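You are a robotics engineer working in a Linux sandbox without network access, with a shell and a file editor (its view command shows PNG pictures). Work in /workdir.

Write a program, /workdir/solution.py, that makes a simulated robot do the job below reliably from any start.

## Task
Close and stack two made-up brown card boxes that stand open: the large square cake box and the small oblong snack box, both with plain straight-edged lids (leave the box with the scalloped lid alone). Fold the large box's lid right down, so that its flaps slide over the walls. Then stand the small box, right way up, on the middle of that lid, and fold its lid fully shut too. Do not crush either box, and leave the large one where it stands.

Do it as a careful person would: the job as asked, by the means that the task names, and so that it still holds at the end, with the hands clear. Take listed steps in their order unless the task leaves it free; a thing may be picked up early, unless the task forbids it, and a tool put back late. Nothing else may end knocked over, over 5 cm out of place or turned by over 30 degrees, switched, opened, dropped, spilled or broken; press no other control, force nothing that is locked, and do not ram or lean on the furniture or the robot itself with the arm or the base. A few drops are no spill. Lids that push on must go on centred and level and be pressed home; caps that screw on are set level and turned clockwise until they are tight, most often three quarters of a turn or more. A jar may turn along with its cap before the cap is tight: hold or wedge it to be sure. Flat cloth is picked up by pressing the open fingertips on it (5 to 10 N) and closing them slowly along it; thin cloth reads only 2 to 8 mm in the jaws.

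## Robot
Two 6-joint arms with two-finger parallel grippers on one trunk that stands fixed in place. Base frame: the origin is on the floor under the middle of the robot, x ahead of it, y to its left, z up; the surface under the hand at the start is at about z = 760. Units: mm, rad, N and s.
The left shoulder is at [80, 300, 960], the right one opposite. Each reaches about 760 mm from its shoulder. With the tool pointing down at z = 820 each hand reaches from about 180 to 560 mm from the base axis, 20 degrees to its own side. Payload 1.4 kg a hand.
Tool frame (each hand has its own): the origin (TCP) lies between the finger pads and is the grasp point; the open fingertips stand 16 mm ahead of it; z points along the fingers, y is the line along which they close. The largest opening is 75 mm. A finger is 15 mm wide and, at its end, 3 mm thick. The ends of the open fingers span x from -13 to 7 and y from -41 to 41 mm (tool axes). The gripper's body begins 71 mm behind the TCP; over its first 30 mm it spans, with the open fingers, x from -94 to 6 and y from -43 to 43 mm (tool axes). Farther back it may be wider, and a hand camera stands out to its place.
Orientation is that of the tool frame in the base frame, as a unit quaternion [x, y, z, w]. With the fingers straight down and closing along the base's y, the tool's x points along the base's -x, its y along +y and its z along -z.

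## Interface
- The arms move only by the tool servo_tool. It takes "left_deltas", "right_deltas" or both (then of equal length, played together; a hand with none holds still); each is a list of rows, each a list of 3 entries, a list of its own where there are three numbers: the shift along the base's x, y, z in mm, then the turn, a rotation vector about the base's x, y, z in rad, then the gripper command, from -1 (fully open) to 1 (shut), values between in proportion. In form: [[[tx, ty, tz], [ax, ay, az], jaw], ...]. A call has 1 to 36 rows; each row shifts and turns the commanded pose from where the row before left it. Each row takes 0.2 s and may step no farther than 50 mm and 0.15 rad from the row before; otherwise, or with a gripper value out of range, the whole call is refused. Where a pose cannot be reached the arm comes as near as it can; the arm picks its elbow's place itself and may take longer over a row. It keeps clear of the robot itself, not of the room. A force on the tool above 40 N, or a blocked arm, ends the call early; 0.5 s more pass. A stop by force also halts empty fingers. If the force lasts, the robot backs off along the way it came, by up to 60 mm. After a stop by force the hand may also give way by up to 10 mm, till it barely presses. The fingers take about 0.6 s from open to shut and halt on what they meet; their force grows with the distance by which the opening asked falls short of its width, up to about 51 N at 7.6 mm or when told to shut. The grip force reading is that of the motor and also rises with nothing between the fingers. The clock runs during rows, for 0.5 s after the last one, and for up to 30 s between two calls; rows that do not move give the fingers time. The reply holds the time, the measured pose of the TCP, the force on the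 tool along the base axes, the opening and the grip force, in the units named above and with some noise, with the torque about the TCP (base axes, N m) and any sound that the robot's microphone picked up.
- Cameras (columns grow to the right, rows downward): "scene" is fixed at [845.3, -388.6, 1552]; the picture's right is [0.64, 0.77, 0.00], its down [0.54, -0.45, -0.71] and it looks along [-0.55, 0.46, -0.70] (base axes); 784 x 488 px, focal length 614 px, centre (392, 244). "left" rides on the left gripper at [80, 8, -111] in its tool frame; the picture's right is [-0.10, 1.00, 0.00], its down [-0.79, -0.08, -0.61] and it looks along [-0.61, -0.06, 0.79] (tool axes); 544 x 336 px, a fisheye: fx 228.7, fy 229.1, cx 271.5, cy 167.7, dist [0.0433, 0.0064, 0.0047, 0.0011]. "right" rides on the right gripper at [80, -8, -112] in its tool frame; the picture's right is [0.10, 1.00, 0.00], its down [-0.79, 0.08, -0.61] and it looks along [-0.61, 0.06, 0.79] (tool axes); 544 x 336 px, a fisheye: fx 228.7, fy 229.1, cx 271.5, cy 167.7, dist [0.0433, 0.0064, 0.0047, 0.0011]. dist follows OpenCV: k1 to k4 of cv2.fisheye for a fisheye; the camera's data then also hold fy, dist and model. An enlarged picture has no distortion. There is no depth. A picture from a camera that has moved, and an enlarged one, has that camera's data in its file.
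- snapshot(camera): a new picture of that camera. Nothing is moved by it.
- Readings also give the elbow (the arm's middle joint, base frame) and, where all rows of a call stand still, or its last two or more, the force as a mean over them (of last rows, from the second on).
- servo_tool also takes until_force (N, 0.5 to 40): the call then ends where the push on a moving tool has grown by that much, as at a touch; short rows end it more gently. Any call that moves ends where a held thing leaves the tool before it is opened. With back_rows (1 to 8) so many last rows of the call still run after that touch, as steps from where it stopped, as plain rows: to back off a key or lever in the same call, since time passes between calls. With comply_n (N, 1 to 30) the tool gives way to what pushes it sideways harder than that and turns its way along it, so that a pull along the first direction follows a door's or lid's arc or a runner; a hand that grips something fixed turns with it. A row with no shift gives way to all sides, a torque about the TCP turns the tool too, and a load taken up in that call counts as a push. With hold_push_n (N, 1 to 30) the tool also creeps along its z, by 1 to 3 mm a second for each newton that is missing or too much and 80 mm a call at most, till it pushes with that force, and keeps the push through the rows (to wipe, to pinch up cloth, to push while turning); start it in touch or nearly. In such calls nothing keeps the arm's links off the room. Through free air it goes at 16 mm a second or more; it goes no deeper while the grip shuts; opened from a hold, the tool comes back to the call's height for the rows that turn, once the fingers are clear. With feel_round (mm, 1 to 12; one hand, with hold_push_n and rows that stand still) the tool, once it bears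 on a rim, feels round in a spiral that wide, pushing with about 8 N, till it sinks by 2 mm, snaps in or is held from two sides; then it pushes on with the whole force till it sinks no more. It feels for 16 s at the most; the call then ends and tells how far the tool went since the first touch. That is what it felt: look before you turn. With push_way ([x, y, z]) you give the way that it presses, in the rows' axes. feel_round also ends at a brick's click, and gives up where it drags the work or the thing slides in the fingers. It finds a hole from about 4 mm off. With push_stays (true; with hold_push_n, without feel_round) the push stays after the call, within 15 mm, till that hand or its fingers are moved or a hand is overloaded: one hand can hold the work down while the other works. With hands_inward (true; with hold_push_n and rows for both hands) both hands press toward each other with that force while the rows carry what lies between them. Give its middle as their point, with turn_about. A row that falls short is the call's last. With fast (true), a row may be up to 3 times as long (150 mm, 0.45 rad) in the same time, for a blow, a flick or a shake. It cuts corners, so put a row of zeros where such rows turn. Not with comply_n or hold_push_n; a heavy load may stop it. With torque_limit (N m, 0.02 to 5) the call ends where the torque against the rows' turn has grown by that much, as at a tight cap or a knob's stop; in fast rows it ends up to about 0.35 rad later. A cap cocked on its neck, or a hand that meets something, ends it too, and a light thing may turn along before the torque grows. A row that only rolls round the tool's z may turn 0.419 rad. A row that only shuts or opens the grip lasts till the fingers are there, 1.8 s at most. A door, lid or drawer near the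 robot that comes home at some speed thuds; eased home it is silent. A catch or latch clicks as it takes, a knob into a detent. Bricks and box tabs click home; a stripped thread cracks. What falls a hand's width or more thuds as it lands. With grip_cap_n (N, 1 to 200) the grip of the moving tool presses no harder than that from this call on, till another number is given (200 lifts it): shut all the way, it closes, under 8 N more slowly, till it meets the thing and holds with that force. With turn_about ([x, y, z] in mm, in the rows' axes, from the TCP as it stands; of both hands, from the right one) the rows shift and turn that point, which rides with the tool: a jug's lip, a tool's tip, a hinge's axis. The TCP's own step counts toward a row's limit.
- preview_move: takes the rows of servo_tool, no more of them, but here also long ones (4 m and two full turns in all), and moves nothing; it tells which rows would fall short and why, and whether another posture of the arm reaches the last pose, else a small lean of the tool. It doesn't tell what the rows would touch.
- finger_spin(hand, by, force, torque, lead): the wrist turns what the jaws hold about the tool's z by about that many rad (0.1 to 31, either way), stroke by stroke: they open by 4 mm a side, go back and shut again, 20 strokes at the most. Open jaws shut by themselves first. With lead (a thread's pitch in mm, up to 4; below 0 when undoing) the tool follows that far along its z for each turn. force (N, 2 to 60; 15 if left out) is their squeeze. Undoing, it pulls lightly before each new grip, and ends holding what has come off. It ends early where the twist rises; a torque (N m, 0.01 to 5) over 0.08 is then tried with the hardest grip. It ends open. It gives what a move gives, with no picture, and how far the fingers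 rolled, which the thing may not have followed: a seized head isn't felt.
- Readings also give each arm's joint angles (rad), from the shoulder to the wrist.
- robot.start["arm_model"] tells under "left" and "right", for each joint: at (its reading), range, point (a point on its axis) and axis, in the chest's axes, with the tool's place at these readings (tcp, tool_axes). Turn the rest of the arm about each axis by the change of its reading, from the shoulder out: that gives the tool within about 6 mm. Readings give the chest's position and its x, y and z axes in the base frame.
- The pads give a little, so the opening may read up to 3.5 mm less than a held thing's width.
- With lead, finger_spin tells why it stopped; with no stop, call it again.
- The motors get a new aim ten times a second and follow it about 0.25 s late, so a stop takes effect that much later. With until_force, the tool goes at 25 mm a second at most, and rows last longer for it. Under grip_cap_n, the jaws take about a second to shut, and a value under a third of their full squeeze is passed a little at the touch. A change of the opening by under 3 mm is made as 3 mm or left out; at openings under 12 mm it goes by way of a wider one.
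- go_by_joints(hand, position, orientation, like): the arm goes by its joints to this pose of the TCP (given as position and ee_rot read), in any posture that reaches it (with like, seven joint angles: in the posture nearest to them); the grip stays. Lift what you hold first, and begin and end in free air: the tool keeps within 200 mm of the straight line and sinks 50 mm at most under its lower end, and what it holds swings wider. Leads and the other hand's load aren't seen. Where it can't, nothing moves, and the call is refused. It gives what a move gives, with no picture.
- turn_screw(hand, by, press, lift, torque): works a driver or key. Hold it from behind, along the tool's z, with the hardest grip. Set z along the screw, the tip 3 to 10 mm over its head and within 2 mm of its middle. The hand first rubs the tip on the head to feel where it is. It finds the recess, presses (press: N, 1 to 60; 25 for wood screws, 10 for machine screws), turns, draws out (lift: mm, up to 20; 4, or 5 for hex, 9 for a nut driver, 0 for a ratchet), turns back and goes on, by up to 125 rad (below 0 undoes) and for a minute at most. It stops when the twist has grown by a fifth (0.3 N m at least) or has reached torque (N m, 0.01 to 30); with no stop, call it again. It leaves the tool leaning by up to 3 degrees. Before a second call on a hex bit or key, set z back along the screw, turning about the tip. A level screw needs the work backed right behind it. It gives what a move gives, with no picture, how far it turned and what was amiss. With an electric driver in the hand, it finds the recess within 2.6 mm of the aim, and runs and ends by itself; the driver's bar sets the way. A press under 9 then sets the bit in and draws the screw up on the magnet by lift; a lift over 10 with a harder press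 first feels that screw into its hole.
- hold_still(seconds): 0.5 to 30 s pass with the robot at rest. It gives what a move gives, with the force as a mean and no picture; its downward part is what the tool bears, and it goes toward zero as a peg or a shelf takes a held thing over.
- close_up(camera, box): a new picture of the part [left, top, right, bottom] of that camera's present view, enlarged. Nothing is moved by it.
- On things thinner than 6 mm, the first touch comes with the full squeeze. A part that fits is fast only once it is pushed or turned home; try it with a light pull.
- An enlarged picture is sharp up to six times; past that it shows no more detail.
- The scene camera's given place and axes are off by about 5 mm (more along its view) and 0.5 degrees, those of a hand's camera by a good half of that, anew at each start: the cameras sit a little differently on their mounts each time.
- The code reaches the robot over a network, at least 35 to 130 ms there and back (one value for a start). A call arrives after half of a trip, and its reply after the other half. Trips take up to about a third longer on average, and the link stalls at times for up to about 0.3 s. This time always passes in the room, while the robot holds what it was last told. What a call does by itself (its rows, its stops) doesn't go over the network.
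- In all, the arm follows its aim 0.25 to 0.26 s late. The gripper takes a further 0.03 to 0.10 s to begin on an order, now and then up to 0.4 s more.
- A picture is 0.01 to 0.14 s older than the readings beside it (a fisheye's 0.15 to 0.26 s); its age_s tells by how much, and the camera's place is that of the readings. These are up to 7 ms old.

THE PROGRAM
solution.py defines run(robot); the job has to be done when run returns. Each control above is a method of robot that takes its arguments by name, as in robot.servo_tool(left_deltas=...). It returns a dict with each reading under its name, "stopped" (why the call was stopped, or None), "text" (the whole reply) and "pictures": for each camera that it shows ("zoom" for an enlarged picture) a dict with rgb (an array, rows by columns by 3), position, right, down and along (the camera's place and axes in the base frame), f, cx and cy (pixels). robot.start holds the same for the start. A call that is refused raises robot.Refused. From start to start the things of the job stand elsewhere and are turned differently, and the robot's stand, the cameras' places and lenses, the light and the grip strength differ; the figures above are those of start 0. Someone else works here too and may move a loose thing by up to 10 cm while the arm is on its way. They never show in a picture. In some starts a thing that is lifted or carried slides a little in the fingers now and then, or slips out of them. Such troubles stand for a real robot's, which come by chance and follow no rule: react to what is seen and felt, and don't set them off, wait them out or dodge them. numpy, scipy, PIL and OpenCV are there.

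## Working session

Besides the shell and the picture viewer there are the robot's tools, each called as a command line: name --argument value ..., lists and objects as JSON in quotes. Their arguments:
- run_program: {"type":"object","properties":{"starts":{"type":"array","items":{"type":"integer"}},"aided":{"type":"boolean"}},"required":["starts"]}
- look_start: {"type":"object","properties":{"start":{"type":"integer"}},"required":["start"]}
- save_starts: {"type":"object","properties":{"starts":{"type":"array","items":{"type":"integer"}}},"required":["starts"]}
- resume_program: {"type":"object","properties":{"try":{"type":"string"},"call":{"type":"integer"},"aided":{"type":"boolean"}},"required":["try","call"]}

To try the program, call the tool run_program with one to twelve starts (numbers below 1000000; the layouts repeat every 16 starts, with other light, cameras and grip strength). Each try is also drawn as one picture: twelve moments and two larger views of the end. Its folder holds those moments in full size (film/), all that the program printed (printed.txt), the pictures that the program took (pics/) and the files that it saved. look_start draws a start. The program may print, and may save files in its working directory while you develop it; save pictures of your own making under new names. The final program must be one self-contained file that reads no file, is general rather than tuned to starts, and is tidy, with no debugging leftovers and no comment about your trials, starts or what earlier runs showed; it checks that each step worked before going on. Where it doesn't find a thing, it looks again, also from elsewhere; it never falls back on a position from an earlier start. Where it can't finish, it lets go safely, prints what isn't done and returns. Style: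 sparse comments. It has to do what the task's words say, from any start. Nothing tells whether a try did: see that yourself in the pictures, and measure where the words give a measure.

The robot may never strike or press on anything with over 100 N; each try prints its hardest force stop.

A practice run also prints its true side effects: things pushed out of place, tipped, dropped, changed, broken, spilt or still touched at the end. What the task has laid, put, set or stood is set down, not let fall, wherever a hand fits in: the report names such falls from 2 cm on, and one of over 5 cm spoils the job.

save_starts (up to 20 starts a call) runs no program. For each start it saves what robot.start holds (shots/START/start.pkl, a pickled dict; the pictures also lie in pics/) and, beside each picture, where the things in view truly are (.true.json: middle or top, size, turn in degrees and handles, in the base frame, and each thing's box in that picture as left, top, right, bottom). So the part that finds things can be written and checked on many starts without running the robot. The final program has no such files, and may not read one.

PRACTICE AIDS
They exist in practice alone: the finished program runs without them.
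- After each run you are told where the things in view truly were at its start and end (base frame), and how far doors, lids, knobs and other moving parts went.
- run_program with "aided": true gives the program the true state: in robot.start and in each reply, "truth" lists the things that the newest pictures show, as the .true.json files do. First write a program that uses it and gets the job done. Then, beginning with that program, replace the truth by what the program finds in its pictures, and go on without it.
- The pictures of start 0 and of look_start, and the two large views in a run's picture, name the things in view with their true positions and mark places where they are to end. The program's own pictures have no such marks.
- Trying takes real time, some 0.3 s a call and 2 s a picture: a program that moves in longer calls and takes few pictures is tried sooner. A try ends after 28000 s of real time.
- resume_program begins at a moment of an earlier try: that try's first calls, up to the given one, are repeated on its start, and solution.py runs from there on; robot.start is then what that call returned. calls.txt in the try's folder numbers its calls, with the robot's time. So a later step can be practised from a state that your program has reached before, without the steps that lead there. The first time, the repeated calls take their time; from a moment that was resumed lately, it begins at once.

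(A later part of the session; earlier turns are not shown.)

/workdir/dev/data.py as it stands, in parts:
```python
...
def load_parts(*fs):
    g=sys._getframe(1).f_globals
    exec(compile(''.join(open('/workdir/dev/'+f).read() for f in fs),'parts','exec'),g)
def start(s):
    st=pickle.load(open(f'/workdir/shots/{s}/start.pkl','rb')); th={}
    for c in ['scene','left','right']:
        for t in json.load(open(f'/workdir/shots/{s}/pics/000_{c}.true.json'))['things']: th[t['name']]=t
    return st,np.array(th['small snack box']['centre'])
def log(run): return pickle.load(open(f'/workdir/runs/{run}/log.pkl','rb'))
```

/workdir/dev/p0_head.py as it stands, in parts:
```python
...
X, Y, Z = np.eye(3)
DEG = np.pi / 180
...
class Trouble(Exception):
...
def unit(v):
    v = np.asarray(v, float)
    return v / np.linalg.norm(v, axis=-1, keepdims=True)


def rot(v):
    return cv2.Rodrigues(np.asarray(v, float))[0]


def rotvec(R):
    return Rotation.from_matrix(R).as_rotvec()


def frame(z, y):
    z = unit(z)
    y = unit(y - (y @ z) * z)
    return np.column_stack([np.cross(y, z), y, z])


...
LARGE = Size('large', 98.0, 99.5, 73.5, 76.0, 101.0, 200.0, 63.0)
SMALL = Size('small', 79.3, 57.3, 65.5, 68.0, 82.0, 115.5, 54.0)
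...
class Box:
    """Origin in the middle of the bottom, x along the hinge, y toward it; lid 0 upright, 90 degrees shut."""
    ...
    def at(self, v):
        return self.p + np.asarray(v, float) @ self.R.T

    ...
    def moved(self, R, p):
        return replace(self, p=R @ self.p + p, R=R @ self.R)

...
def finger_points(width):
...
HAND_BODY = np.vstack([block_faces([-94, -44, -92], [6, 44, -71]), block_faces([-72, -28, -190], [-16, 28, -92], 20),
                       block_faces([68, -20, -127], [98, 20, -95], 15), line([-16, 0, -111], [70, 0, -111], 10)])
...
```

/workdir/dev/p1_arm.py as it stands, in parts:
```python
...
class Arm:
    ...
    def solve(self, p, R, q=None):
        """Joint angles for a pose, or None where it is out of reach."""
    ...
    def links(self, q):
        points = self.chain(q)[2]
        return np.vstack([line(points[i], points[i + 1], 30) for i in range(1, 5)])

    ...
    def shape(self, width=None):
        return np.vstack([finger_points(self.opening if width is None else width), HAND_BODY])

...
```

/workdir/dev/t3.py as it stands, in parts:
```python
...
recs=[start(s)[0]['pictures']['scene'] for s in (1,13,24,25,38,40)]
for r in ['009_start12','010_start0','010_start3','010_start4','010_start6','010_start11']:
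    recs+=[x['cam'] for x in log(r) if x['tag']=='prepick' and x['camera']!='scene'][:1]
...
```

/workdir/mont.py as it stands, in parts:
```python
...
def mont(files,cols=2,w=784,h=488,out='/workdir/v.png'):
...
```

```bash
cd /workdir; cat dev/p3_plan.py dev/aid.py dev/data.py dev/base.py mont.py
```

```text
# ---------------------------------------------------------------- planning

def best_first(options, evaluate):
    """The best of (bound, option) pairs, where evaluate gives a score of at most the bound."""
    best = None
    for bound, option in sorted(options, key=lambda o: -o[0]):
        if best and best[0] >= bound:
            break
        result = evaluate(bound, option)
        if result and (not best or result[0] > best[0]):
            best = result


def push_pose(box, R, angle, above=0.0):
    """The fingertips on the lid's outer face, with the lid at this angle."""
    tip = replace(box, lid=angle).on_lid([0, above, 0.76 * box.size.lid_length])
    return tip - FINGERTIP * R[:, 2], R


def plan_fold(arms, box, others):
    """An arm and a tool attitude with which only the fingertips touch the lid, all the way down."""
    shape = arms[0].shape(2)
    shape = shape[shape[:, 2] < -25][::2]
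    stages = [(box.lid, 35)] + [(a, 0) for a in np.linspace(box.lid, 90 * DEG, 4)] + [(90 * DEG, -20)]
    slabs = [replace(box, lid=a).slabs()[5:] + others + ROOM for a, _ in stages]
    options = []
    for dip, heading, roll in itertools.product((30, 40, 50, 60, 70), range(-180, 180, 15), (-60, -30, 0, 30, 60)):
        z = rot(heading * DEG * Z) @ rot(dip * DEG * Y) @ X
        facing = -z @ box.lid_axes()[:, 1]
        if facing < 0.35 or z[0] < -0.3:
            continue
        R = frame(z, np.cross(Z, z)) @ rot(roll * DEG * Z)
        poses = [push_pose(box, R, *s) for s in stages]
        clear = min(gap(p + shape @ R.T, s) for (p, _), s in zip(poses[:-1], slabs))
        if clear > 6:
            options += [(min(clear, 22) + 15 * min(facing, -z[2]) - abs(roll) / 30, (arm, R, poses)) for arm in arms]

    def evaluate(bound, option):
        arm, R, poses = option
        qs = arm.follow(poses)
        spare = qs and min(map(arm.spare, qs))
        if not qs or spare < 0.05 or min(gap(arm.links(q), s) for q, s in zip(qs, slabs)) < 70:
            return None
        return bound - 60 * max(0, 0.25 - spare), (arm, R, qs[0])

    return best_first(options, evaluate)


@dataclass(frozen=True)
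class Grasp:
    """A pinch on the front wall from above. The hand leans away from the lid while it goes in or out."""
    along: float
    depth: float
    pitch: float
    lean: float
    opening: float = 34.0

    def pose(self, box, back=0.0, leaning=False):
        R = rot(leaning * self.lean * X) @ frame(rot(-self.pitch * Y) @ -Z, Y if self.pitch >= 0 else -Y)
        return box.at(np.array([self.along, -box.size.half_y, box.size.rim - self.depth]) - back * R[:, 2]), box.R @ R

    @property
    def standoff(self):
        return FINGERTIP + (self.depth + 35) / np.cos(self.pitch)

    def way_in(self, box):
        return [self.pose(box, back, True) for back in np.linspace(self.standoff, 0, 4)] + [self.pose(box)]


def plan_carry(arms, box, goals, others):
    """An arm, a grasp and one of the (cost, box) goals such that the box can be taken and set down there."""
    options = []
    for along, depth, pitch, lean in itertools.product((0, -25, 25), (30, 20), (25, 35, 45, 55, 62), (14, 22)):
        grasp = Grasp(along, depth, pitch * DEG, lean * DEG)
        shape = arms[0].shape(grasp.opening)
        own = box.slabs()
        clear = min(gap(p + shape @ R.T, own[2:] + others + ROOM) for p, R in grasp.way_in(box)[:-1])
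        p, R = grasp.pose(box)
        clear = min(clear, gap(p + shape @ R.T, own[2:5] + others + ROOM))
        if clear > 5:
            score = min(clear, 16) - abs(along) / 10 - abs(pitch - 42) / 8 + depth / 4 - lean / 8
            options += [(score - cost, (arm, grasp, goal)) for arm in arms for cost, goal in goals]

    def evaluate(bound, option):
        arm, grasp, goal = option
        height = max(box.p[2], goal.p[2]) + 25
        raised = [replace(b, p=np.r_[b.p[:2], height]) for b in (box, goal)]
        poses = [grasp.pose(box, grasp.standoff, True), grasp.pose(box), grasp.pose(raised[0]), grasp.pose(raised[1]),
                 grasp.pose(goal), grasp.pose(goal, grasp.standoff, True)]
        qs = arm.follow(poses)
        spare = qs and min(map(arm.spare, qs))
        if not qs or spare < 0.04:
            return None
        return bound - 50 * max(0, 0.2 - spare), option

    return best_first(options, evaluate)

import pickle
LOG = []
def truth_boxes(reply, old=None):
    T = {t['name'].replace('second ', '').replace(' cake box', '').replace(' snack box', ''): t for t in reply.get('truth', [])}
    out = dict(old or {})
    for size in (LARGE, SMALL):
        n = size.name
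        if n + ' lid' in T:
            lid = T[n + ' lid']
            if n in T:
                b = Box(size, np.array(T[n]['centre']), rot(T[n]['yaw'] * DEG * Z), lid['now'] * DEG)
            else:
                b = Box(size, np.zeros(3), rot(np.arctan2(lid['axis'][1], lid['axis'][0]) * Z), lid['now'] * DEG)
                b = replace(b, p=np.array(lid['pivot']) - b.on_lid([0, 0, 0]))
            out[n] = b
    return out, T

def project(cam, P):
    d = np.asarray(P, float) - cam['position']
    x, y, z = d @ cam['right'], d @ cam['down'], d @ cam['along']
    return np.stack([cam['cx'] + cam['f'] * x / z, cam['cy'] + cam.get('fy', cam['f']) * y / z], -1)

class Job:
    def __init__(self, robot):
        self.robot = robot
        self.arms = [Arm(robot, 'right'), Arm(robot, 'left')]
        self.boxes = truth_boxes(robot.start)[0]

    def shot(self, tag, camera='scene', arm=None):
        r = self.robot.snapshot(camera=camera)
        rec = dict(tag=tag, cam=r['pictures'][camera], camera=camera, arms={a.side: (a.p, a.R, a.q, a.width) for a in self.arms})
        self.boxes, T = truth_boxes(r, self.boxes)
        rec['T'] = T
        LOG.append(rec)
        pickle.dump(LOG, open('log.pkl', 'wb'))
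        print(tag, camera, ' | '.join('%s %s' % (n, {k: T[n][k] for k in ('centre', 'yaw', 'tilt', 'now') if k in T[n]}) for n in ('large', 'large lid', 'small', 'small lid') if n in T).replace("'", ''))

    def slabs(self, arm, *but):
        return [s for n, b in self.boxes.items() if n not in but for s in b.slabs()] + [s for a in self.arms if a is not arm for s in a.as_slabs()]

    def park(self, arm):
        R = rot(arm.out * 0.5 * Z) @ frame(np.array([0.35, 0, -1]), Y)
        arm.travel(arm.solve(np.array([290, arm.out * 430, 990]), R), self.slabs(arm))

    def fold(self, name):
        box = self.boxes[name]
        arm, R, q = plan_fold(self.arms, box, [s for n, b in self.boxes.items() if n != name for s in b.slabs()])
        print('fold', name, arm.side, R[:, 2].round(2))
        arm.opening = 2
        arm.travel(q, self.slabs(arm))
        arm.settle(*push_pose(box, R, box.lid, 35), close=4)
        self.shot('prefold_' + name)
        self.shot('prefold_' + name, arm.side)
        box = self.boxes[name]
        arm.move([push_pose(box, R, a) for a in line([box.lid], [82 * DEG], 4 * DEG)[:, 0]], 8)
        stuck = 0
        for k in range(14):
            z = arm.p[2]
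            arm.shift(-4 * Z, 1.1)

            stuck = stuck + 1 if z - arm.p[2] < 1.6 else 0
            if stuck == 2:
                break
        print('  tip over lid', arm.p[2] + 16 * R[2, 2] - box.p[2] - box.size.hinge)
        arm.shift(15 * Z, 5)
        arm.shift(50 * Z, 15)
        self.boxes[name] = replace(box, lid=90 * DEG)
        self.park(arm)

    def carry(self):
        for k in range(3):
            S, L = self.boxes['small'], self.boxes['large']
            goal = replace(S, p=L.at([0, -1, 76]), R=L.R)
            arm, grasp, goal = plan_carry(self.arms, S, [(0, goal)], L.slabs())
            print(arm.side, grasp)
            arm.opening = grasp.opening
            arm.travel(arm.solve(*grasp.pose(S, grasp.standoff + 30, True)), self.slabs(arm))
            self.shot('prepick')
            self.shot('prepick', arm.side)
            if np.linalg.norm(self.boxes['small'].p - S.p) < 10:
                break
            print('MOVED', self.boxes['small'].p - S.p)
        S = self.boxes['small']
        way = grasp.way_in(S)
        arm.move(way[:1], 15)
        arm.settle(*way[0])
        self.shot('standoff', arm.side)
        off = arm.aim[0] - arm.p
        arm.move([(p + off, R) for p, R in way[1:-1]], 10)
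        arm.settle(*way[-2])
        self.shot('in')
        arm.opening = 22
        arm.move([(arm.aim[0], way[-1][1])], 8)
        arm.set_jaws(0, grip_cap_n=20)
        print('  width', arm.width)
        self.shot('gripped')
        self.shot('gripped', arm.side)
        p0 = arm.p
        arm.shift((goal.p[2] + 25 - S.p[2]) * Z, 12)
        print('  width', arm.width, arm.p - p0)
        self.shot('lifted')
        self.shot('lifted', arm.side)
        p1 = p0 + goal.p - S.p
        arm.move([(p1 + 25 * Z, arm.aim[1])], 18)
        arm.settle(p1 + 25 * Z, arm.R)
        self.shot('over')
        self.shot('over', arm.side)
        arm.shift(-25 * Z, 5)
        arm.settle(p1, arm.R)
        self.shot('down')
        arm.set_jaws(16)
        arm.opening = 26
        off = arm.aim[0] - grasp.pose(goal)[0]
        arm.move([(p + off, R) for p, R in grasp.way_in(goal)[-2::-1]], 10)
        self.shot('released', arm.side)
        self.park(arm)

def run(robot):
    job = Job(robot)
    for arm in job.arms:
        arm.opening = 2
        arm.shift(np.array([-40, 70 * arm.out, 0]), 20)
    for arm in job.arms:
        job.park(arm)
    job.shot('start')
    job.fold('large')
    job.shot('large_shut')
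    job.carry()
    job.shot('placed')
    job.fold('small')
    job.shot('end')
import pickle,json,glob,os,time,sys
import numpy as np
np.set_printoptions(precision=2,suppress=True,linewidth=170)
def load_parts(*fs):
    g=sys._getframe(1).f_globals
    exec(compile(''.join(open('/workdir/dev/'+f).read() for f in fs),'parts','exec'),g)
def start(s):
    st=pickle.load(open(f'/workdir/shots/{s}/start.pkl','rb')); th={}
    for c in ['scene','left','right']:
        for t in json.load(open(f'/workdir/shots/{s}/pics/000_{c}.true.json'))['things']: th[t['name']]=t
    return st,np.array(th['small snack box']['centre'])
def log(run): return pickle.load(open(f'/workdir/runs/{run}/log.pkl','rb'))

class Arms:
    def __init__(self, robot):
        self.robot = robot
        self.r = robot.start
        chest = np.array(robot.start['chest position'])
        self.kin = {h: Kin(robot.start['arm_model'][h], chest) for h in ('left', 'right')}
        self.jaw = {'left': -1.0, 'right': -1.0}
    def pose(self, h):
        return np.array(self.r[h + '_position']), Rot.from_quat(self.r[h + '_ee_rot']).as_matrix()
    def q(self, h):
        return np.array(self.r[h + '_joint angles'])[Kin.J]
    def rows(self, h, poses, step=35, turn=0.12, start=None):
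        p0, R0 = start or self.pose(h)
        rows = []
        for p, R in poses:
            d, w = np.asarray(p, float) - p0, logm(R @ R0.T)
            n = max(1, int(np.ceil(max(np.linalg.norm(d) / step, np.linalg.norm(w) / turn))))
            rows += [[(d / n).tolist(), (w / n).tolist(), self.jaw[h]]] * n
            p0, R0 = np.asarray(p, float), R
        return rows
    def send(self, h, rows, **kw):
        for i in range(0, len(rows), 36):
            self.r = self.robot.servo_tool(**{h + '_deltas': rows[i:i + 36]}, **kw)
            if self.r['stopped']:
                break
        return self.r['stopped']
    def go(self, h, poses, step=35, turn=0.12, **kw):
        return self.send(h, self.rows(h, poses, step, turn), **kw)
    def grip(self, h, jaw, **kw):
        self.jaw[h] = jaw
        return self.send(h, [[[0, 0, 0], [0, 0, 0], jaw]] * 2, **kw)
    def say(self, h, tag=''):
        r = self.r
        print(tag, 't', r['t'], 'p', r[h + '_position'], 'F', r[h + '_contact_force'], 'w', r[h + '_width'], r[h + '_finger_force'], r['stopped'] or '', r.get('sound', ''))

def project(cam, P):
    d = np.asarray(P, float) - cam['position']
    x, y, z = d @ cam['right'], d @ cam['down'], d @ cam['along']
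    if cam.get('model') == 'fisheye':
        r = np.hypot(x, y) + 1e-9
        t = np.arctan2(r, z)
        k = cam['dist']
        s = t * (1 + k[0] * t**2 + k[1] * t**4 + k[2] * t**6 + k[3] * t**8) / r
        return np.stack([cam['cx'] + cam['f'] * x * s, cam['cy'] + cam['fy'] * y * s], -1)
    return np.stack([cam['cx'] + cam['f'] * x / z, cam['cy'] + cam.get('fy', cam['f']) * y / z], -1)

SC = []
def zoom_at(robot, P, radius):
    if not SC:
        SC.append(robot.start['pictures'].get('scene') or robot.snapshot(camera='scene')['pictures']['scene'])
    cam = SC[0]
    u, v = project(cam, P)
    hh = min(243, radius * cam['f'] / ((np.asarray(P) - cam['position']) @ cam['along']))
    hw = hh * 784 / 488
    u, v = np.clip(u, hw, 784 - hw), np.clip(v, hh, 488 - hh)
    return robot.close_up(camera='scene', box=[int(u - hw), int(v - hh), int(u + hw), int(v + hh)])

def tr(r):
    T = {t['name'].replace('second ', '').replace(' cake box', '').replace(' snack box', ''): t for t in r.get('truth', [])}
    s = ''
    for n in ('large', 'small'):
        if n in T:
            s += ' %s %s yaw %s tilt %s' % (n, T[n]['centre'], T[n]['yaw'], T[n]['tilt'])
        if n + ' lid' in T:
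            s += ' %s lid %s piv %s ax %s' % (n, T[n + ' lid']['now'], T[n + ' lid']['pivot'], T[n + ' lid']['axis'])
    print('    T:', s)
    return T
import cv2,numpy as np,sys,glob
def mont(files,cols=2,w=784,h=488,out='/workdir/v.png'):
    ims=[]
    for f in files:
        im=cv2.imread(f) if isinstance(f,str) else f
        s=min(w/im.shape[1],h/im.shape[0]); im=cv2.resize(im,None,fx=s,fy=s,interpolation=cv2.INTER_AREA if s<1 else cv2.INTER_CUBIC)
        c=np.zeros((h,w,3),np.uint8); c[:im.shape[0],:im.shape[1]]=im[:h,:w]
        if isinstance(f,str): cv2.putText(c,f.split('/')[-1][:-4],(4,14),0,0.5,(0,255,255),1)
        ims.append(c)
    while len(ims)%cols: ims.append(np.zeros((h,w,3),np.uint8))
    cv2.imwrite(out,np.vstack([np.hstack(ims[i:i+cols]) for i in range(0,len(ims),cols)]))
if __name__=='__main__':
    cols=int(sys.argv[1]); w=int(sys.argv[2])
    mont(sys.argv[3:],cols,w,int(w*488/784))
```

```bash
cd /workdir; cat > dev/v1.py <<'E'
import sys; sys.path.insert(0,'/workdir'); sys.path.insert(0,'/workdir/dev')
from data import *
from mont import mont
import cv2
L=log('010_start0')
print([(i,r['tag'],r['camera']) for i,r in enumerate(L)])
ims=[r['cam']['rgb'][:,:,::-1].copy() for r in L]
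mont([ims[i] for i in (0,2,3,4,5,6,10,13,15,17,18,19)],3,600,374)
print({k:v for k,v in L[2]['cam'].items() if k!='rgb'})
print(L[2]['T'])
E
python3 dev/v1.py
```

```text
[(0, 'start', 'scene'), (1, 'prefold_large', 'scene'), (2, 'prefold_large', 'left'), (3, 'large_shut', 'scene'), (4, 'prepick', 'scene'), (5, 'prepick', 'right'), (6, 'standoff', 'right'), (7, 'in', 'scene'), (8, 'gripped', 'scene'), (9, 'gripped', 'right'), (10, 'lifted', 'scene'), (11, 'lifted', 'right'), (12, 'over', 'scene'), (13, 'over', 'right'), (14, 'down', 'scene'), (15, 'released', 'right'), (16, 'placed', 'scene'), (17, 'prefold_small', 'scene'), (18, 'prefold_small', 'left'), (19, 'end', 'scene')]
{'position': array([ 563.3,   64.8, 1060.7]), 'right': array([ 0.58, -0.56,  0.59]), 'down': array([-0.74, -0.05,  0.67]), 'along': array([-0.35, -0.83, -0.44]), 'f': 228.7, 'cx': 271.5, 'cy': 167.7, 'fy': 229.1, 'dist': array([0.04, 0.01, 0.  , 0.  ]), 'model': 'fisheye', 'age_s': 0.212}
{'large lid': {'name': 'second large cake box lid', 'centre': [517.0, -56.0, 920.0], 'handles': [[516.0, -111.0, 1003.0]], 'moves': 'turns', 'axis': [1.0, 0.0, 0.02], 'pivot': [519.0, 0.0, 838.0], 'now': 34.4, 'shut_open': [90.0, -30.0]}, 'small': {'name': 'small snack box', 'centre': [500.0, 140.0, 760.0], 'size': [156.0, 112.0, 1.0], 'yaw': 0.0, 'tilt': 0, 'foot_top_z': [760.0, 761.0]}, 'top of the stack': {'name': 'top of the cake box stack', 'top': [517.0, -54.0, 920.0], 'size': [193.0, 196.0], 'yaw': 0.0}, 'small lid': {'name': 'second small snack box lid', 'centre': [500.0, 184.0, 884.0], 'handles': [[500.0, 171.0, 940.0]], 'moves': 'turns', 'axis': [1.0, 0.0, 0.0], 'pivot': [500.0, 197.0, 828.0], 'now': 14.0, 'shut_open': [90.0, -30.0]}, 'large front skirt': {'name': 'second large cake box front skirt', 'centre':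 [516.0, -137.0, 986.0], 'handles': [[516.0, -157.0, 974.0]], 'moves': 'turns', 'axis': [1.0, 0.0, 0.02], 'pivot': [516.0, -111.0, 1003.0], 'now': 89.3, 'shut_open': [0.0, 90.0]}, 'large right lid flap': {'name': 'second large cake box right lid flap', 'centre': [615.0, -128.0, 976.0], 'moves': 'turns', 'axis': [-0.01, 0.84, 0.55], 'pivot': [614.0, -135.0, 989.0], 'now': 89.3, 'shut_open': [0.0, 90.0]}, 'large right skirt': {'name': 'second large cake box right skirt', 'centre': [618.0, -82.0, 905.0], 'handles': [[619.0, -101.0, 892.0]], 'moves': 'turns', 'axis': [0.01, 0.56, -0.83], 'pivot': [617.0, -56.0, 922.0], 'now': 89.3, 'shut_open': [0.0, 90.0]}, 'large left lid flap': {'name': 'second large cake box left lid flap', 'centre': [418.0, -128.0, 972.0], 'moves': 'turns', 'axis': [0.01, -0.84, -0.55], 'pivot': [418.0, -135.0, 986.0], 'now': 89.3, 'shut_open': [0.0, 90.0]}, 'large left skirt': {'name': 'second large cake box left skirt', 'centre': [417.0, -82.0, 901.0], 'handles': [[417.0, -101.0, 888.0]], 'moves': 'turns', 'axis': [-0.01, -0.56, 0.83], 'pivot': [418.0, -56.0, 918.0], 'now': 89.3, 'shut_open': [0.0, 90.0]}, 'large back wall': {'name': 'second large cake box back wall', 'centre': [519.0, -1.0, 800.0], 'handles': [[519.0, 0.0, 830.0]], 'moves': 'turns', 'axis': [1.0, 0.0, 0.02], 'pivot': [520.0, -2.0, 763.0], 'now': 89.3, 'shut_open': [0.0, 90.0]}, 'small front skirt': {'name': 'second small snack box front skirt', 'centre': [500.0, 144.0, 934.0], 'handles': [[500.0, 125.0, 930.0]], 'moves': 'turns', 'axis': [1.0, 0.0, 0.0], 'pivot': [500.0, 170.0, 940.0], 'now': 89.3, 'shut_open': [0.0, 90.0]}, 'large right back flap': {'name': 'second large cake box right back flap', 'centre': [615.0, -28.0, 799.0], 'moves': 'turns', 'axis': [0.02, -0.01, -1.0], 'pivot':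 [615.0, -1.0, 802.0], 'now': 89.7, 'shut_open': [0.0, 90.0]}, 'small right lid flap': {'name': 'second small snack box right lid flap', 'centre': [580.0, 149.0, 920.0], 'moves': 'turns', 'axis': [0.0, 0.98, 0.22], 'pivot': [580.0, 147.0, 934.0], 'now': 89.3, 'shut_open': [0.0, 90.0]}, 'large left back flap': {'name': 'second large cake box left back flap', 'centre': [424.0, -28.0, 796.0], 'moves': 'turns', 'axis': [-0.02, 0.01, 1.0], 'pivot': [424.0, -1.0, 798.0], 'now': 89.7, 'shut_open': [0.0, 90.0]}, 'large right wall': {'name': 'second large cake box right wall', 'centre': [617.0, -100.0, 801.0], 'handles': [[617.0, -100.0, 829.0]], 'moves': 'turns', 'axis': [0.0, -1.0, 0.0], 'pivot': [616.0, -100.0, 764.0], 'now': 89.3, 'shut_open': [0.0, 90.0]}, 'large left wall': {'name': 'second large cake box left wall', 'centre': [422.0, -100.0, 797.0], 'handles': [[421.0, -100.0, 826.0]], 'moves': 'turns', 'axis': [0.0, 1.0, 0.0], 'pivot': [424.0, -100.0, 761.0], 'now': 89.3, 'shut_open': [0.0, 90.0]}}
```

View /workdir/v.png

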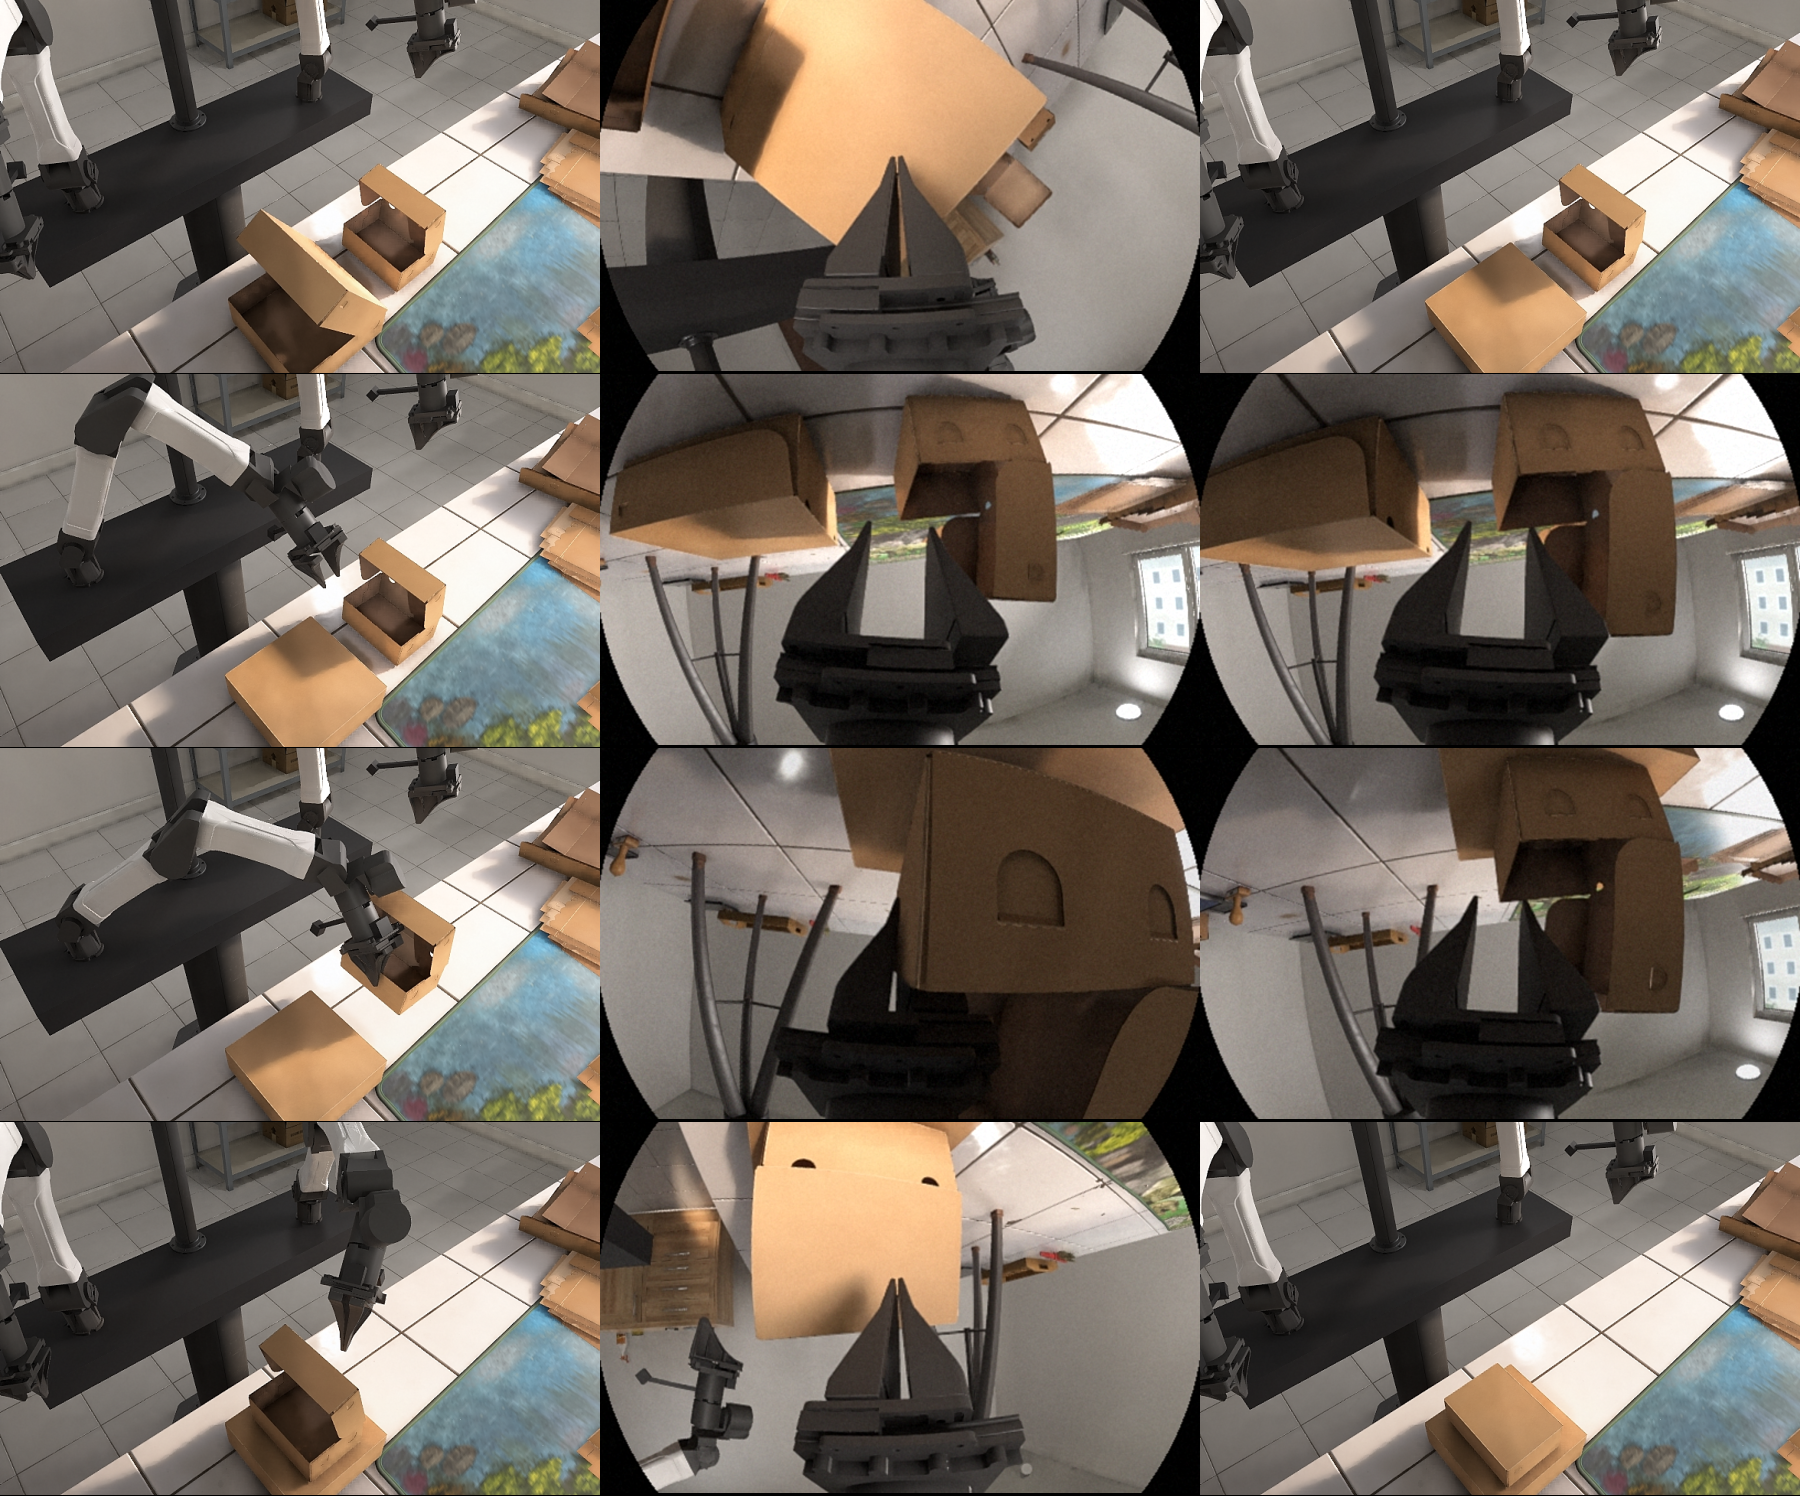

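```bash
cd /workdir; cat > dev/p2_vision.py <<'E'


# ---------------------------------------------------------------- seeing

def panels(box):
    """The sheets of card as convex polygons: five of the base, then four of the lid."""
    s = box.size
    a, b, h, c, l, d = s.half_x, s.half_y, s.rim, s.lid_half_x, s.lid_length, s.skirt
    base = [[[-a, -b, 0], [a, -b, 0], [a, b, 0], [-a, b, 0]]]
    base += [[[-a, y, 0], [a, y, 0], [a, y, top], [-a, y, top]] for y, top in ((-b, h), (b, s.hinge))]
    base += [[[x, -b, 0], [x, b, 0], [x, b, h], [x, -b, h]] for x in (-a, a)]
    lid = [[[-c, 0, 0], [c, 0, 0], [c, 0, l], [-c, 0, l]], [[-c, 0, l], [c, 0, l], [c, -d, l], [-c, -d, l]]]
    corner = [(-d + 30 - 30 * np.cos(t), 32 - 30 * np.sin(t)) for t in np.linspace(0, 90 * DEG, 4)]
    lid += [[[x, y, z] for y, z in [(0, 0), (0, l), (-d, l)] + corner] for x in (-c, c)]
    return [box.at(v) for v in base] + [box.on_lid(v) for v in lid]


def edge_points(box):
    """Points along the panels' edges, the steps between them, and which of them belong to the lid."""
    points, steps, on_lid, done = [], [], [], []
    for i, panel in enumerate(panels(box)):
        for a, b in zip(panel, np.roll(panel, -1, 0)):
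            if not done or np.abs(np.array(done) - (a + b)).max(1).min() > 3:
                done.append(a + b)
                n = int(12 * np.linalg.norm(b - a) / box.size.half_y) + 1
                points += list(a + np.outer(np.arange(n) + 0.5, (b - a) / n))
                steps += [(b - a) / n] * n
                on_lid += [i > 4] * n
    return np.array(points), np.array(steps), np.array(on_lid)


def first_hit(eye, points, polygons, margin):
    """How far from the eye the rays through the points meet a polygon."""
    rays, nearest = unit(points - eye), np.full(len(points), np.inf)
    for v in polygons:
        normal = unit(np.cross(v[1] - v[0], v[2] - v[1]))
        inward = unit(np.cross(normal, np.roll(v, -1, 0) - v))
        t = (v[0] - eye) @ normal / (rays @ normal + 1e-12)
        inside = ((eye + t[:, None] * rays) @ inward.T - (v * inward).sum(1)).min(1) > margin
        nearest = np.where(inside & (t > 0), np.minimum(nearest, t), nearest)
    return nearest


def sample(image, uv, outside=0):
    uv = np.clip(uv, -9999, 9999).astype(np.float32).reshape(len(uv), -1, 2)
    return cv2.remap(image, uv, None, cv2.INTER_LINEAR, borderValue=outside)


class View:
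    """A picture: its camera, how much each pixel looks like brown card, and which pixels are not hidden."""

    def __init__(self, picture, grey=None):
        self.picture = picture
        self.p = np.array(picture['position'], float)
        self.R = np.column_stack([picture[k] for k in ('right', 'down', 'along')])
        self.fisheye = picture.get('model') == 'fisheye'
        self.f = picture['f']
        log = np.log(cv2.GaussianBlur(picture['rgb'].astype(np.float32), (0, 0), 1.0) + 6)
        self.shade = log.mean(2)
        self.valid = np.ones_like(self.shade)
        if self.fisheye:
            v, u = np.indices(self.shade.shape)
            self.valid[np.hypot(u - picture['cx'], v - picture['cy']) > 262] = 0
        warm, green = log[..., 0] - log[..., 2], log[..., 1] - log[..., 2]
        if grey is None:
            lit = (self.valid > 0) & (self.shade > np.percentile(self.shade[self.valid > 0], 30))
            near = lit & (np.abs(warm - np.percentile(warm[lit], 35)) < 0.05)
            grey = np.median(warm[near]), np.median(green[near])
        self.grey = grey
        warm, green = warm - grey[0], green - grey[1]
        self.card = np.clip((warm - 0.15) / 0.22, 0, 1) * np.clip((0.95 - green / np.maximum(warm, 0.1)) / 0.2, 0, 1)

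    def project(self, points):
        local = (points - self.p) @ self.R
        xy, z = local[..., :2], local[..., 2:]
        if self.fisheye:
            r = np.linalg.norm(xy, axis=-1, keepdims=True) + 1e-9
            t = np.arctan2(r, z)
            xy = xy / r * t * np.polyval([*self.picture['dist'][::-1], 1], t * t)
        else:
            xy = xy / np.maximum(z, 1)
        return xy * [self.f, self.picture.get('fy', self.f)] + [self.picture['cx'], self.picture['cy']]

    def hide(self, points, radius):
        sizes = radius * self.f / np.linalg.norm(points - self.p, axis=1)
        for (u, v), size in zip(self.project(points), sizes):
            if max(abs(u), abs(v)) < 5000:
                cv2.circle(self.valid, (int(u), int(v)), int(size), 0, -1)

    def hide_hull(self, points):
        cv2.fillConvexPoly(self.valid, cv2.convexHull(self.project(points).astype(np.int32)), 0)


class Edges:
    """What a picture shows across the visible edges of a box, out to reach pixels on either side."""

    def __init__(self, view, box, others, pivot, reach):
        points, steps, on_lid = edge_points(box)
        polygons = [v for b in [box, *others] for v in panels(b)]
        distance = np.linalg.norm(points - view.p, axis=1)
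        seen = first_hit(view.p, points, polygons, 0.7) > distance - 2
        seen &= sample(view.valid, view.project(points))[:, 0] > 0.99
        if seen.sum() < 12:
            raise Trouble('the %s box is out of sight' % box.size.name)
        points, steps, on_lid, distance = points[seen], steps[seen], on_lid[seen], distance[seen, None]
        across = unit(np.cross(points - view.p, steps))
        self.uv = view.project(points)
        along = view.project(points + 0.5 * steps) - view.project(points - 0.5 * steps)
        normal = unit(along[:, ::-1] * [1, -1])
        gain = ((view.project(points + 0.1 * across) - self.uv) * normal).sum(1)[:, None] * 10
        self.normal = normal = normal * np.sign(gain)
        pull = np.abs(gain) * across
        hinge = np.cross(box.R[:, 0], points - box.on_lid([0, 0, 0]))
        self.J = np.column_stack([np.cross(points - pivot, pull), pull, on_lid * (hinge * pull).sum(1)])

        sides = [np.isfinite(first_hit(view.p, points + s * across * (2 + 2 * distance / view.f), polygons, -1.5))
                 for s in (1, -1)]
        self.outline = sides[0] != sides[1]
        self.weight = np.minimum(np.linalg.norm(along, axis=1), 15) * np.where(self.outline, 1, 0.6)

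        self.offsets = np.arange(-reach, reach + 1.0)
        grid = self.uv[:, None] + np.arange(-reach - 2, reach + 3)[:, None] * normal[:, None]
        card, shade = (np.mean([sample(image, grid + k * unit(along)[:, None]) for k in (-3, -1.5, 0, 1.5, 3)], 0)
                       for image in (view.card, view.shade))
        border = (sides[0] * 1.0 - sides[1])[:, None] * (card[:, 2:] - card[:, :-2]) / 0.25
        crease = np.abs(shade[:, 2:] - shade[:, :-2]) / 0.07 * np.minimum(card[:, 2:], card[:, :-2])
        rise = np.where(self.outline[:, None], border, crease)
        peak = (rise[:, 1:-1] > rise[:, :-2]) & (rise[:, 1:-1] >= rise[:, 2:]) & (sample(view.valid, grid)[:, 2:-2] > 0.99)
        self.found = peak * np.clip(rise[:, 1:-1] - 0.25, 0, 1)

    def field(self, blur):
        """For each offset: the support of the best edge nearby, and the offset of that edge."""
        support, target = np.zeros_like(self.found), np.zeros_like(self.found)
        for k in range(-int(2.5 * blur), int(2.5 * blur) + 1):
            value = np.roll(np.pad(self.found, ((0, 0), (0, abs(k)))), -k, 1)[:, :len(self.offsets)]
            value = value * np.exp(-0.5 * (k / blur) ** 2)
            target = np.where(value > support, self.offsets + k, target)
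            support = np.maximum(support, value)
        return support, target

    def look_up(self, table, moves):
        index = np.rint(moves @ self.J.T - self.offsets[0]).astype(int)
        inside = (index >= 0) & (index < len(self.offsets))
        return inside * table[np.arange(len(table)), np.clip(index, 0, len(self.offsets) - 1)]


@dataclass(frozen=True)
class Fit:
    box: Box
    score: float
    outline: float
    creases: float
    shown: float


def fit(view, box, others, spread, pivot=None):
    """Lay a box's edges on those of the picture. Spread: how far it may turn (3), shift (3) and fold (1)."""
    pivot = box.p if pivot is None else pivot
    spread, first, total = np.array(spread, float), box, np.zeros(7)
    random = np.random.default_rng(0)
    scale = view.f / np.linalg.norm(box.at([0, 0, 40]) - view.p)
    fine = max(1.3, 0.9 * scale)
    for width, tries in ((1.0, 300), (0.5, 100), (0.15, 30), (0.0, 1)):
        expected = scale * (spread[3:6].max() + 100 * spread[:3].max())
        reach = int(np.clip(2.2 * width * expected, 4 * fine, 110))
        edges = Edges(view, box, others, pivot + total[3:6], reach)
        moves = random.normal(size=(tries, 7)) * spread * width
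        moves[0] = 0
        weight = edges.weight / edges.weight.sum() * 60
        for blur in np.geomspace(max(fine, reach / 7), fine, 4 if width else 1):
            support, target = edges.field(blur)
            for _ in range(3):
                w = weight * edges.look_up(support, moves) / blur ** 2
                H = np.einsum('kn,nij->kij', w, edges.J[:, :, None] * edges.J[:, None], optimize=True)
                g = (w * edges.look_up(target, moves)) @ edges.J - total / spread ** 2
                moves = np.linalg.solve(H + np.diag(spread ** -2), g[..., None])[..., 0]
            scores = edges.look_up(support, moves) @ weight - 0.5 * (((total + moves) / spread) ** 2).sum(1)
            moves = moves[np.argsort(-scores)[:max(1, len(moves) // 2)]]
        total += moves[0]
        turn = rot(total[:3])
        box = replace(first.moved(turn, pivot + total[3:6] - turn @ pivot), lid=min(first.lid + total[6], 91 * DEG))
    met = edges.look_up(edges.field(1.5 * fine)[0], moves)[0]
    share = [met[part] @ edges.weight[part] / (edges.weight[part].sum() + 1) for part in (edges.outline, ~edges.outline)]
    return Fit(box, (met - 0.3) @ edges.weight / scale, *share, edges.weight.sum() / scale)
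E
cat > dev/vis.py <<'E'
import sys; sys.path.insert(0,'/workdir'); sys.path.insert(0,'/workdir/dev')
from data import *
from mont import mont
load_parts('p0_head.py','p1_arm.py','p2_vision.py','p3_plan.py')
class FakeRobot:
    def __init__(s,st): s.start=st
def tboxes(T,old=None):
    out=dict(old or {})
    for size in (LARGE,SMALL):
        n=size.name
        if n+' lid' in T:
            lid=T[n+' lid']; ax=unit(lid['axis'])
            R=frame(Z-(Z@ax)*ax,np.cross(Z,ax))
            b=Box(size,np.zeros(3),R,lid['now']*DEG)
            out[n]=replace(b,p=np.array(lid['pivot'])-b.on_lid([0,0,0]))
            if n in T and T[n].get('tilt',0)>1:
                c=np.array(T[n]['centre']); v=np.array(lid['pivot'])-c; loc=np.array([0,size.half_y,size.hinge])
                vv=R.T@v; a=np.arctan2(vv[2],vv[1])-np.arctan2(loc[2],loc[1])
                out[n]=Box(size,c,R@rot(a*X),lid['now']*DEG)
    return out
def draw(view,boxes,cols=((0,255,0),(0,255,255),(255,0,255),(255,255,0)),im=None,k=2):
    if im is None:
        im=view.picture['rgb'][:,:,::-1].astype(np.float32)
        im=(255*(im/255)**0.7*(0.55+0.45*view.valid[...,None])).astype(np.uint8)
        im=cv2.resize(im,None,fx=k,fy=k,interpolation=cv2.INTER_CUBIC)
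    for b,c in zip(boxes,cols):
        try: e=Edges(view,b,[o for o in boxes if o.size is not b.size][:1],b.p,3)
        except Trouble: continue
        for (u,v),o in zip(e.uv,e.outline):
            cv2.circle(im,(int((u+0.5)*k),int((v+0.5)*k)),2,c if o else (255,120,0),-1)
    return im
def mask_arms(view,arms,camera):
    for arm in arms:
        if arm.side==camera:
            f=finger_points(arm.width); n=len(f)//2
            for part in (f[:n],f[n:],HAND_BODY[HAND_BODY[:,0]<10][HAND_BODY[HAND_BODY[:,0]<10][:,2]>-93]):
                view.hide_hull(arm.p+part@arm.R.T)
        else:
            view.hide(arm.links(arm.q),55); view.hide(arm.p+arm.shape(arm.width)@arm.R.T,14)
def rec_arms(rec,s):
    st=start(s)[0]; arms=[Arm(FakeRobot(st),h) for h in ('right','left')]
    for a in arms: a.p,a.R,a.q,a.width=rec['arms'][a.side]
    return arms
RUNS={12:'009_start12',0:'010_start0',1:'010_start1',3:'010_start3',4:'010_start4',6:'010_start6',11:'010_start11'}
E
cat > dev/v2.py <<'E'
from vis import *
ims=[]
for s,run in RUNS.items():
    st=start(s)[0]; B={}
    for rec in log(run):
        B=tboxes(rec['T'],B)
        if rec['camera']=='scene' or rec['tag'] not in sys.argv[1:]: continue
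        arms=rec_arms(rec,s); arm=[a for a in arms if a.side==rec['camera']][0]
        g=View(st['pictures'][rec['camera']]).grey
        v=View(rec['cam'],g); mask_arms(v,arms,rec['camera'])
        n='large' if 'large' in rec['tag'] else 'small'; o=B['small' if n=='large' else 'large']
        t=time.time(); f=fit(v,B[n],[o],[4*DEG]*3+[15]*3+[2*DEG],arm.p); t=time.time()-t
        dR=B[n].R@f.box.R.T
        e=B[n].p-(dR@(f.box.p-arm.p)+arm.p)
        print(s,rec['tag'],arm.side[0],'%.2fs'%t,'out %.2f cre %.2f shown %d'%(f.outline,f.creases,f.shown),'dR',(rotvec(dR)/DEG).round(1),'e',e.round(1),'lid %.1f'%((f.box.lid-B[n].lid)/DEG),np.round(g,2),np.round(View(rec['cam']).grey,2))
        o=o.moved(dR.T,f.box.p-dR.T@B[n].p)
        ims.append(draw(v,[f.box,o]))
mont(ims,3,660,408)
E
cd dev; python3 v2.py prepick standoff
```

```text
12 prepick r 0.07s out 0.79 cre 0.80 shown 1188 dR [ 2.2 -4.  -0.1] e [-16.8   3.9  13.4] lid -1.3 [0.02 0.02] [0.01 0.02]
12 standoff r 0.07s out 0.92 cre 0.82 shown 1068 dR [ 2.2 -3.8  0.3] e [-16.1   4.2  13.9] lid -0.9 [0.02 0.02] [0.01 0.02]
0 prepick r 0.06s out 0.93 cre 0.82 shown 1190 dR [-1.6 -1.8  0.5] e [-5.1 -3.6  0.7] lid -0.6 [0.1  0.03] [0.1  0.05]
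0 standoff r 0.06s out 0.92 cre 0.84 shown 1088 dR [-1.7 -1.3  0.6] e [-5.6 -1.2  1.2] lid -0.8 [0.1  0.03] [0.1  0.05]
1 prepick r 0.06s out 0.92 cre 0.84 shown 1099 dR [ 0.7 -2.2 -1. ] e [-5.2  0.7  1.3] lid -1.1 [0.12 0.03] [0.19 0.09]
1 standoff r 0.06s out 0.90 cre 0.81 shown 1065 dR [ 0.8 -1.7 -0.9] e [-5.3  1.9  1.9] lid -1.1 [0.12 0.03] [0.2  0.09]
3 prepick r 0.06s out 0.91 cre 0.81 shown 1181 dR [-2.5 -4.1  2.5] e [-7.  -3.   6.4] lid -1.2 [0.05 0.03] [0.05 0.03]
3 standoff r 0.06s out 0.91 cre 0.81 shown 1071 dR [-2.8 -3.7  2.8] e [-7.  -1.1  7.2] lid -1.4 [0.05 0.03] [0.05 0.03]
4 prepick r 0.06s out 0.93 cre 0.90 shown 1066 dR [-1.7 -0.7 -0.3] e [-9.9 -7.1 -4.4] lid -1.0 [0.07 0.05] [0.1  0.08]
4 standoff r 0.06s out 0.94 cre 0.87 shown 1010 dR [-1.5 -0.6 -0.4] e [-11.8  -4.4  -4.7] lid -1.4 [0.07 0.05] [0.1  0.08]
6 prepick r 0.07s out 0.93 cre 0.74 shown 1219 dR [ 0.6  3.5 -2.1] e [ -5.8 -14.4 -15.1] lid -1.1 [0.17 0.09] [0.17 0.1 ]
6 standoff r 0.07s out 0.88 cre 0.86 shown 1117 dR [ 0.5  3.6 -1.9] e [ -6.5 -12.  -15.2] lid -1.5 [0.17 0.09] [0.18 0.1 ]
11 prepick r 0.06s out 0.94 cre 0.83 shown 1213 dR [-0.3 -0.5  0.5] e [-5.  -2.2 -2. ] lid -1.3 [0.06 0.01] [0.13 0.06]
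11 standoff r 0.06s out 0.90 cre 0.83 shown 1093 dR [-0.2 -0.3  0.8] e [-5.2 -1.8 -1. ] lid -1.3 [0.06 0.01] [0.14 0.07]
```

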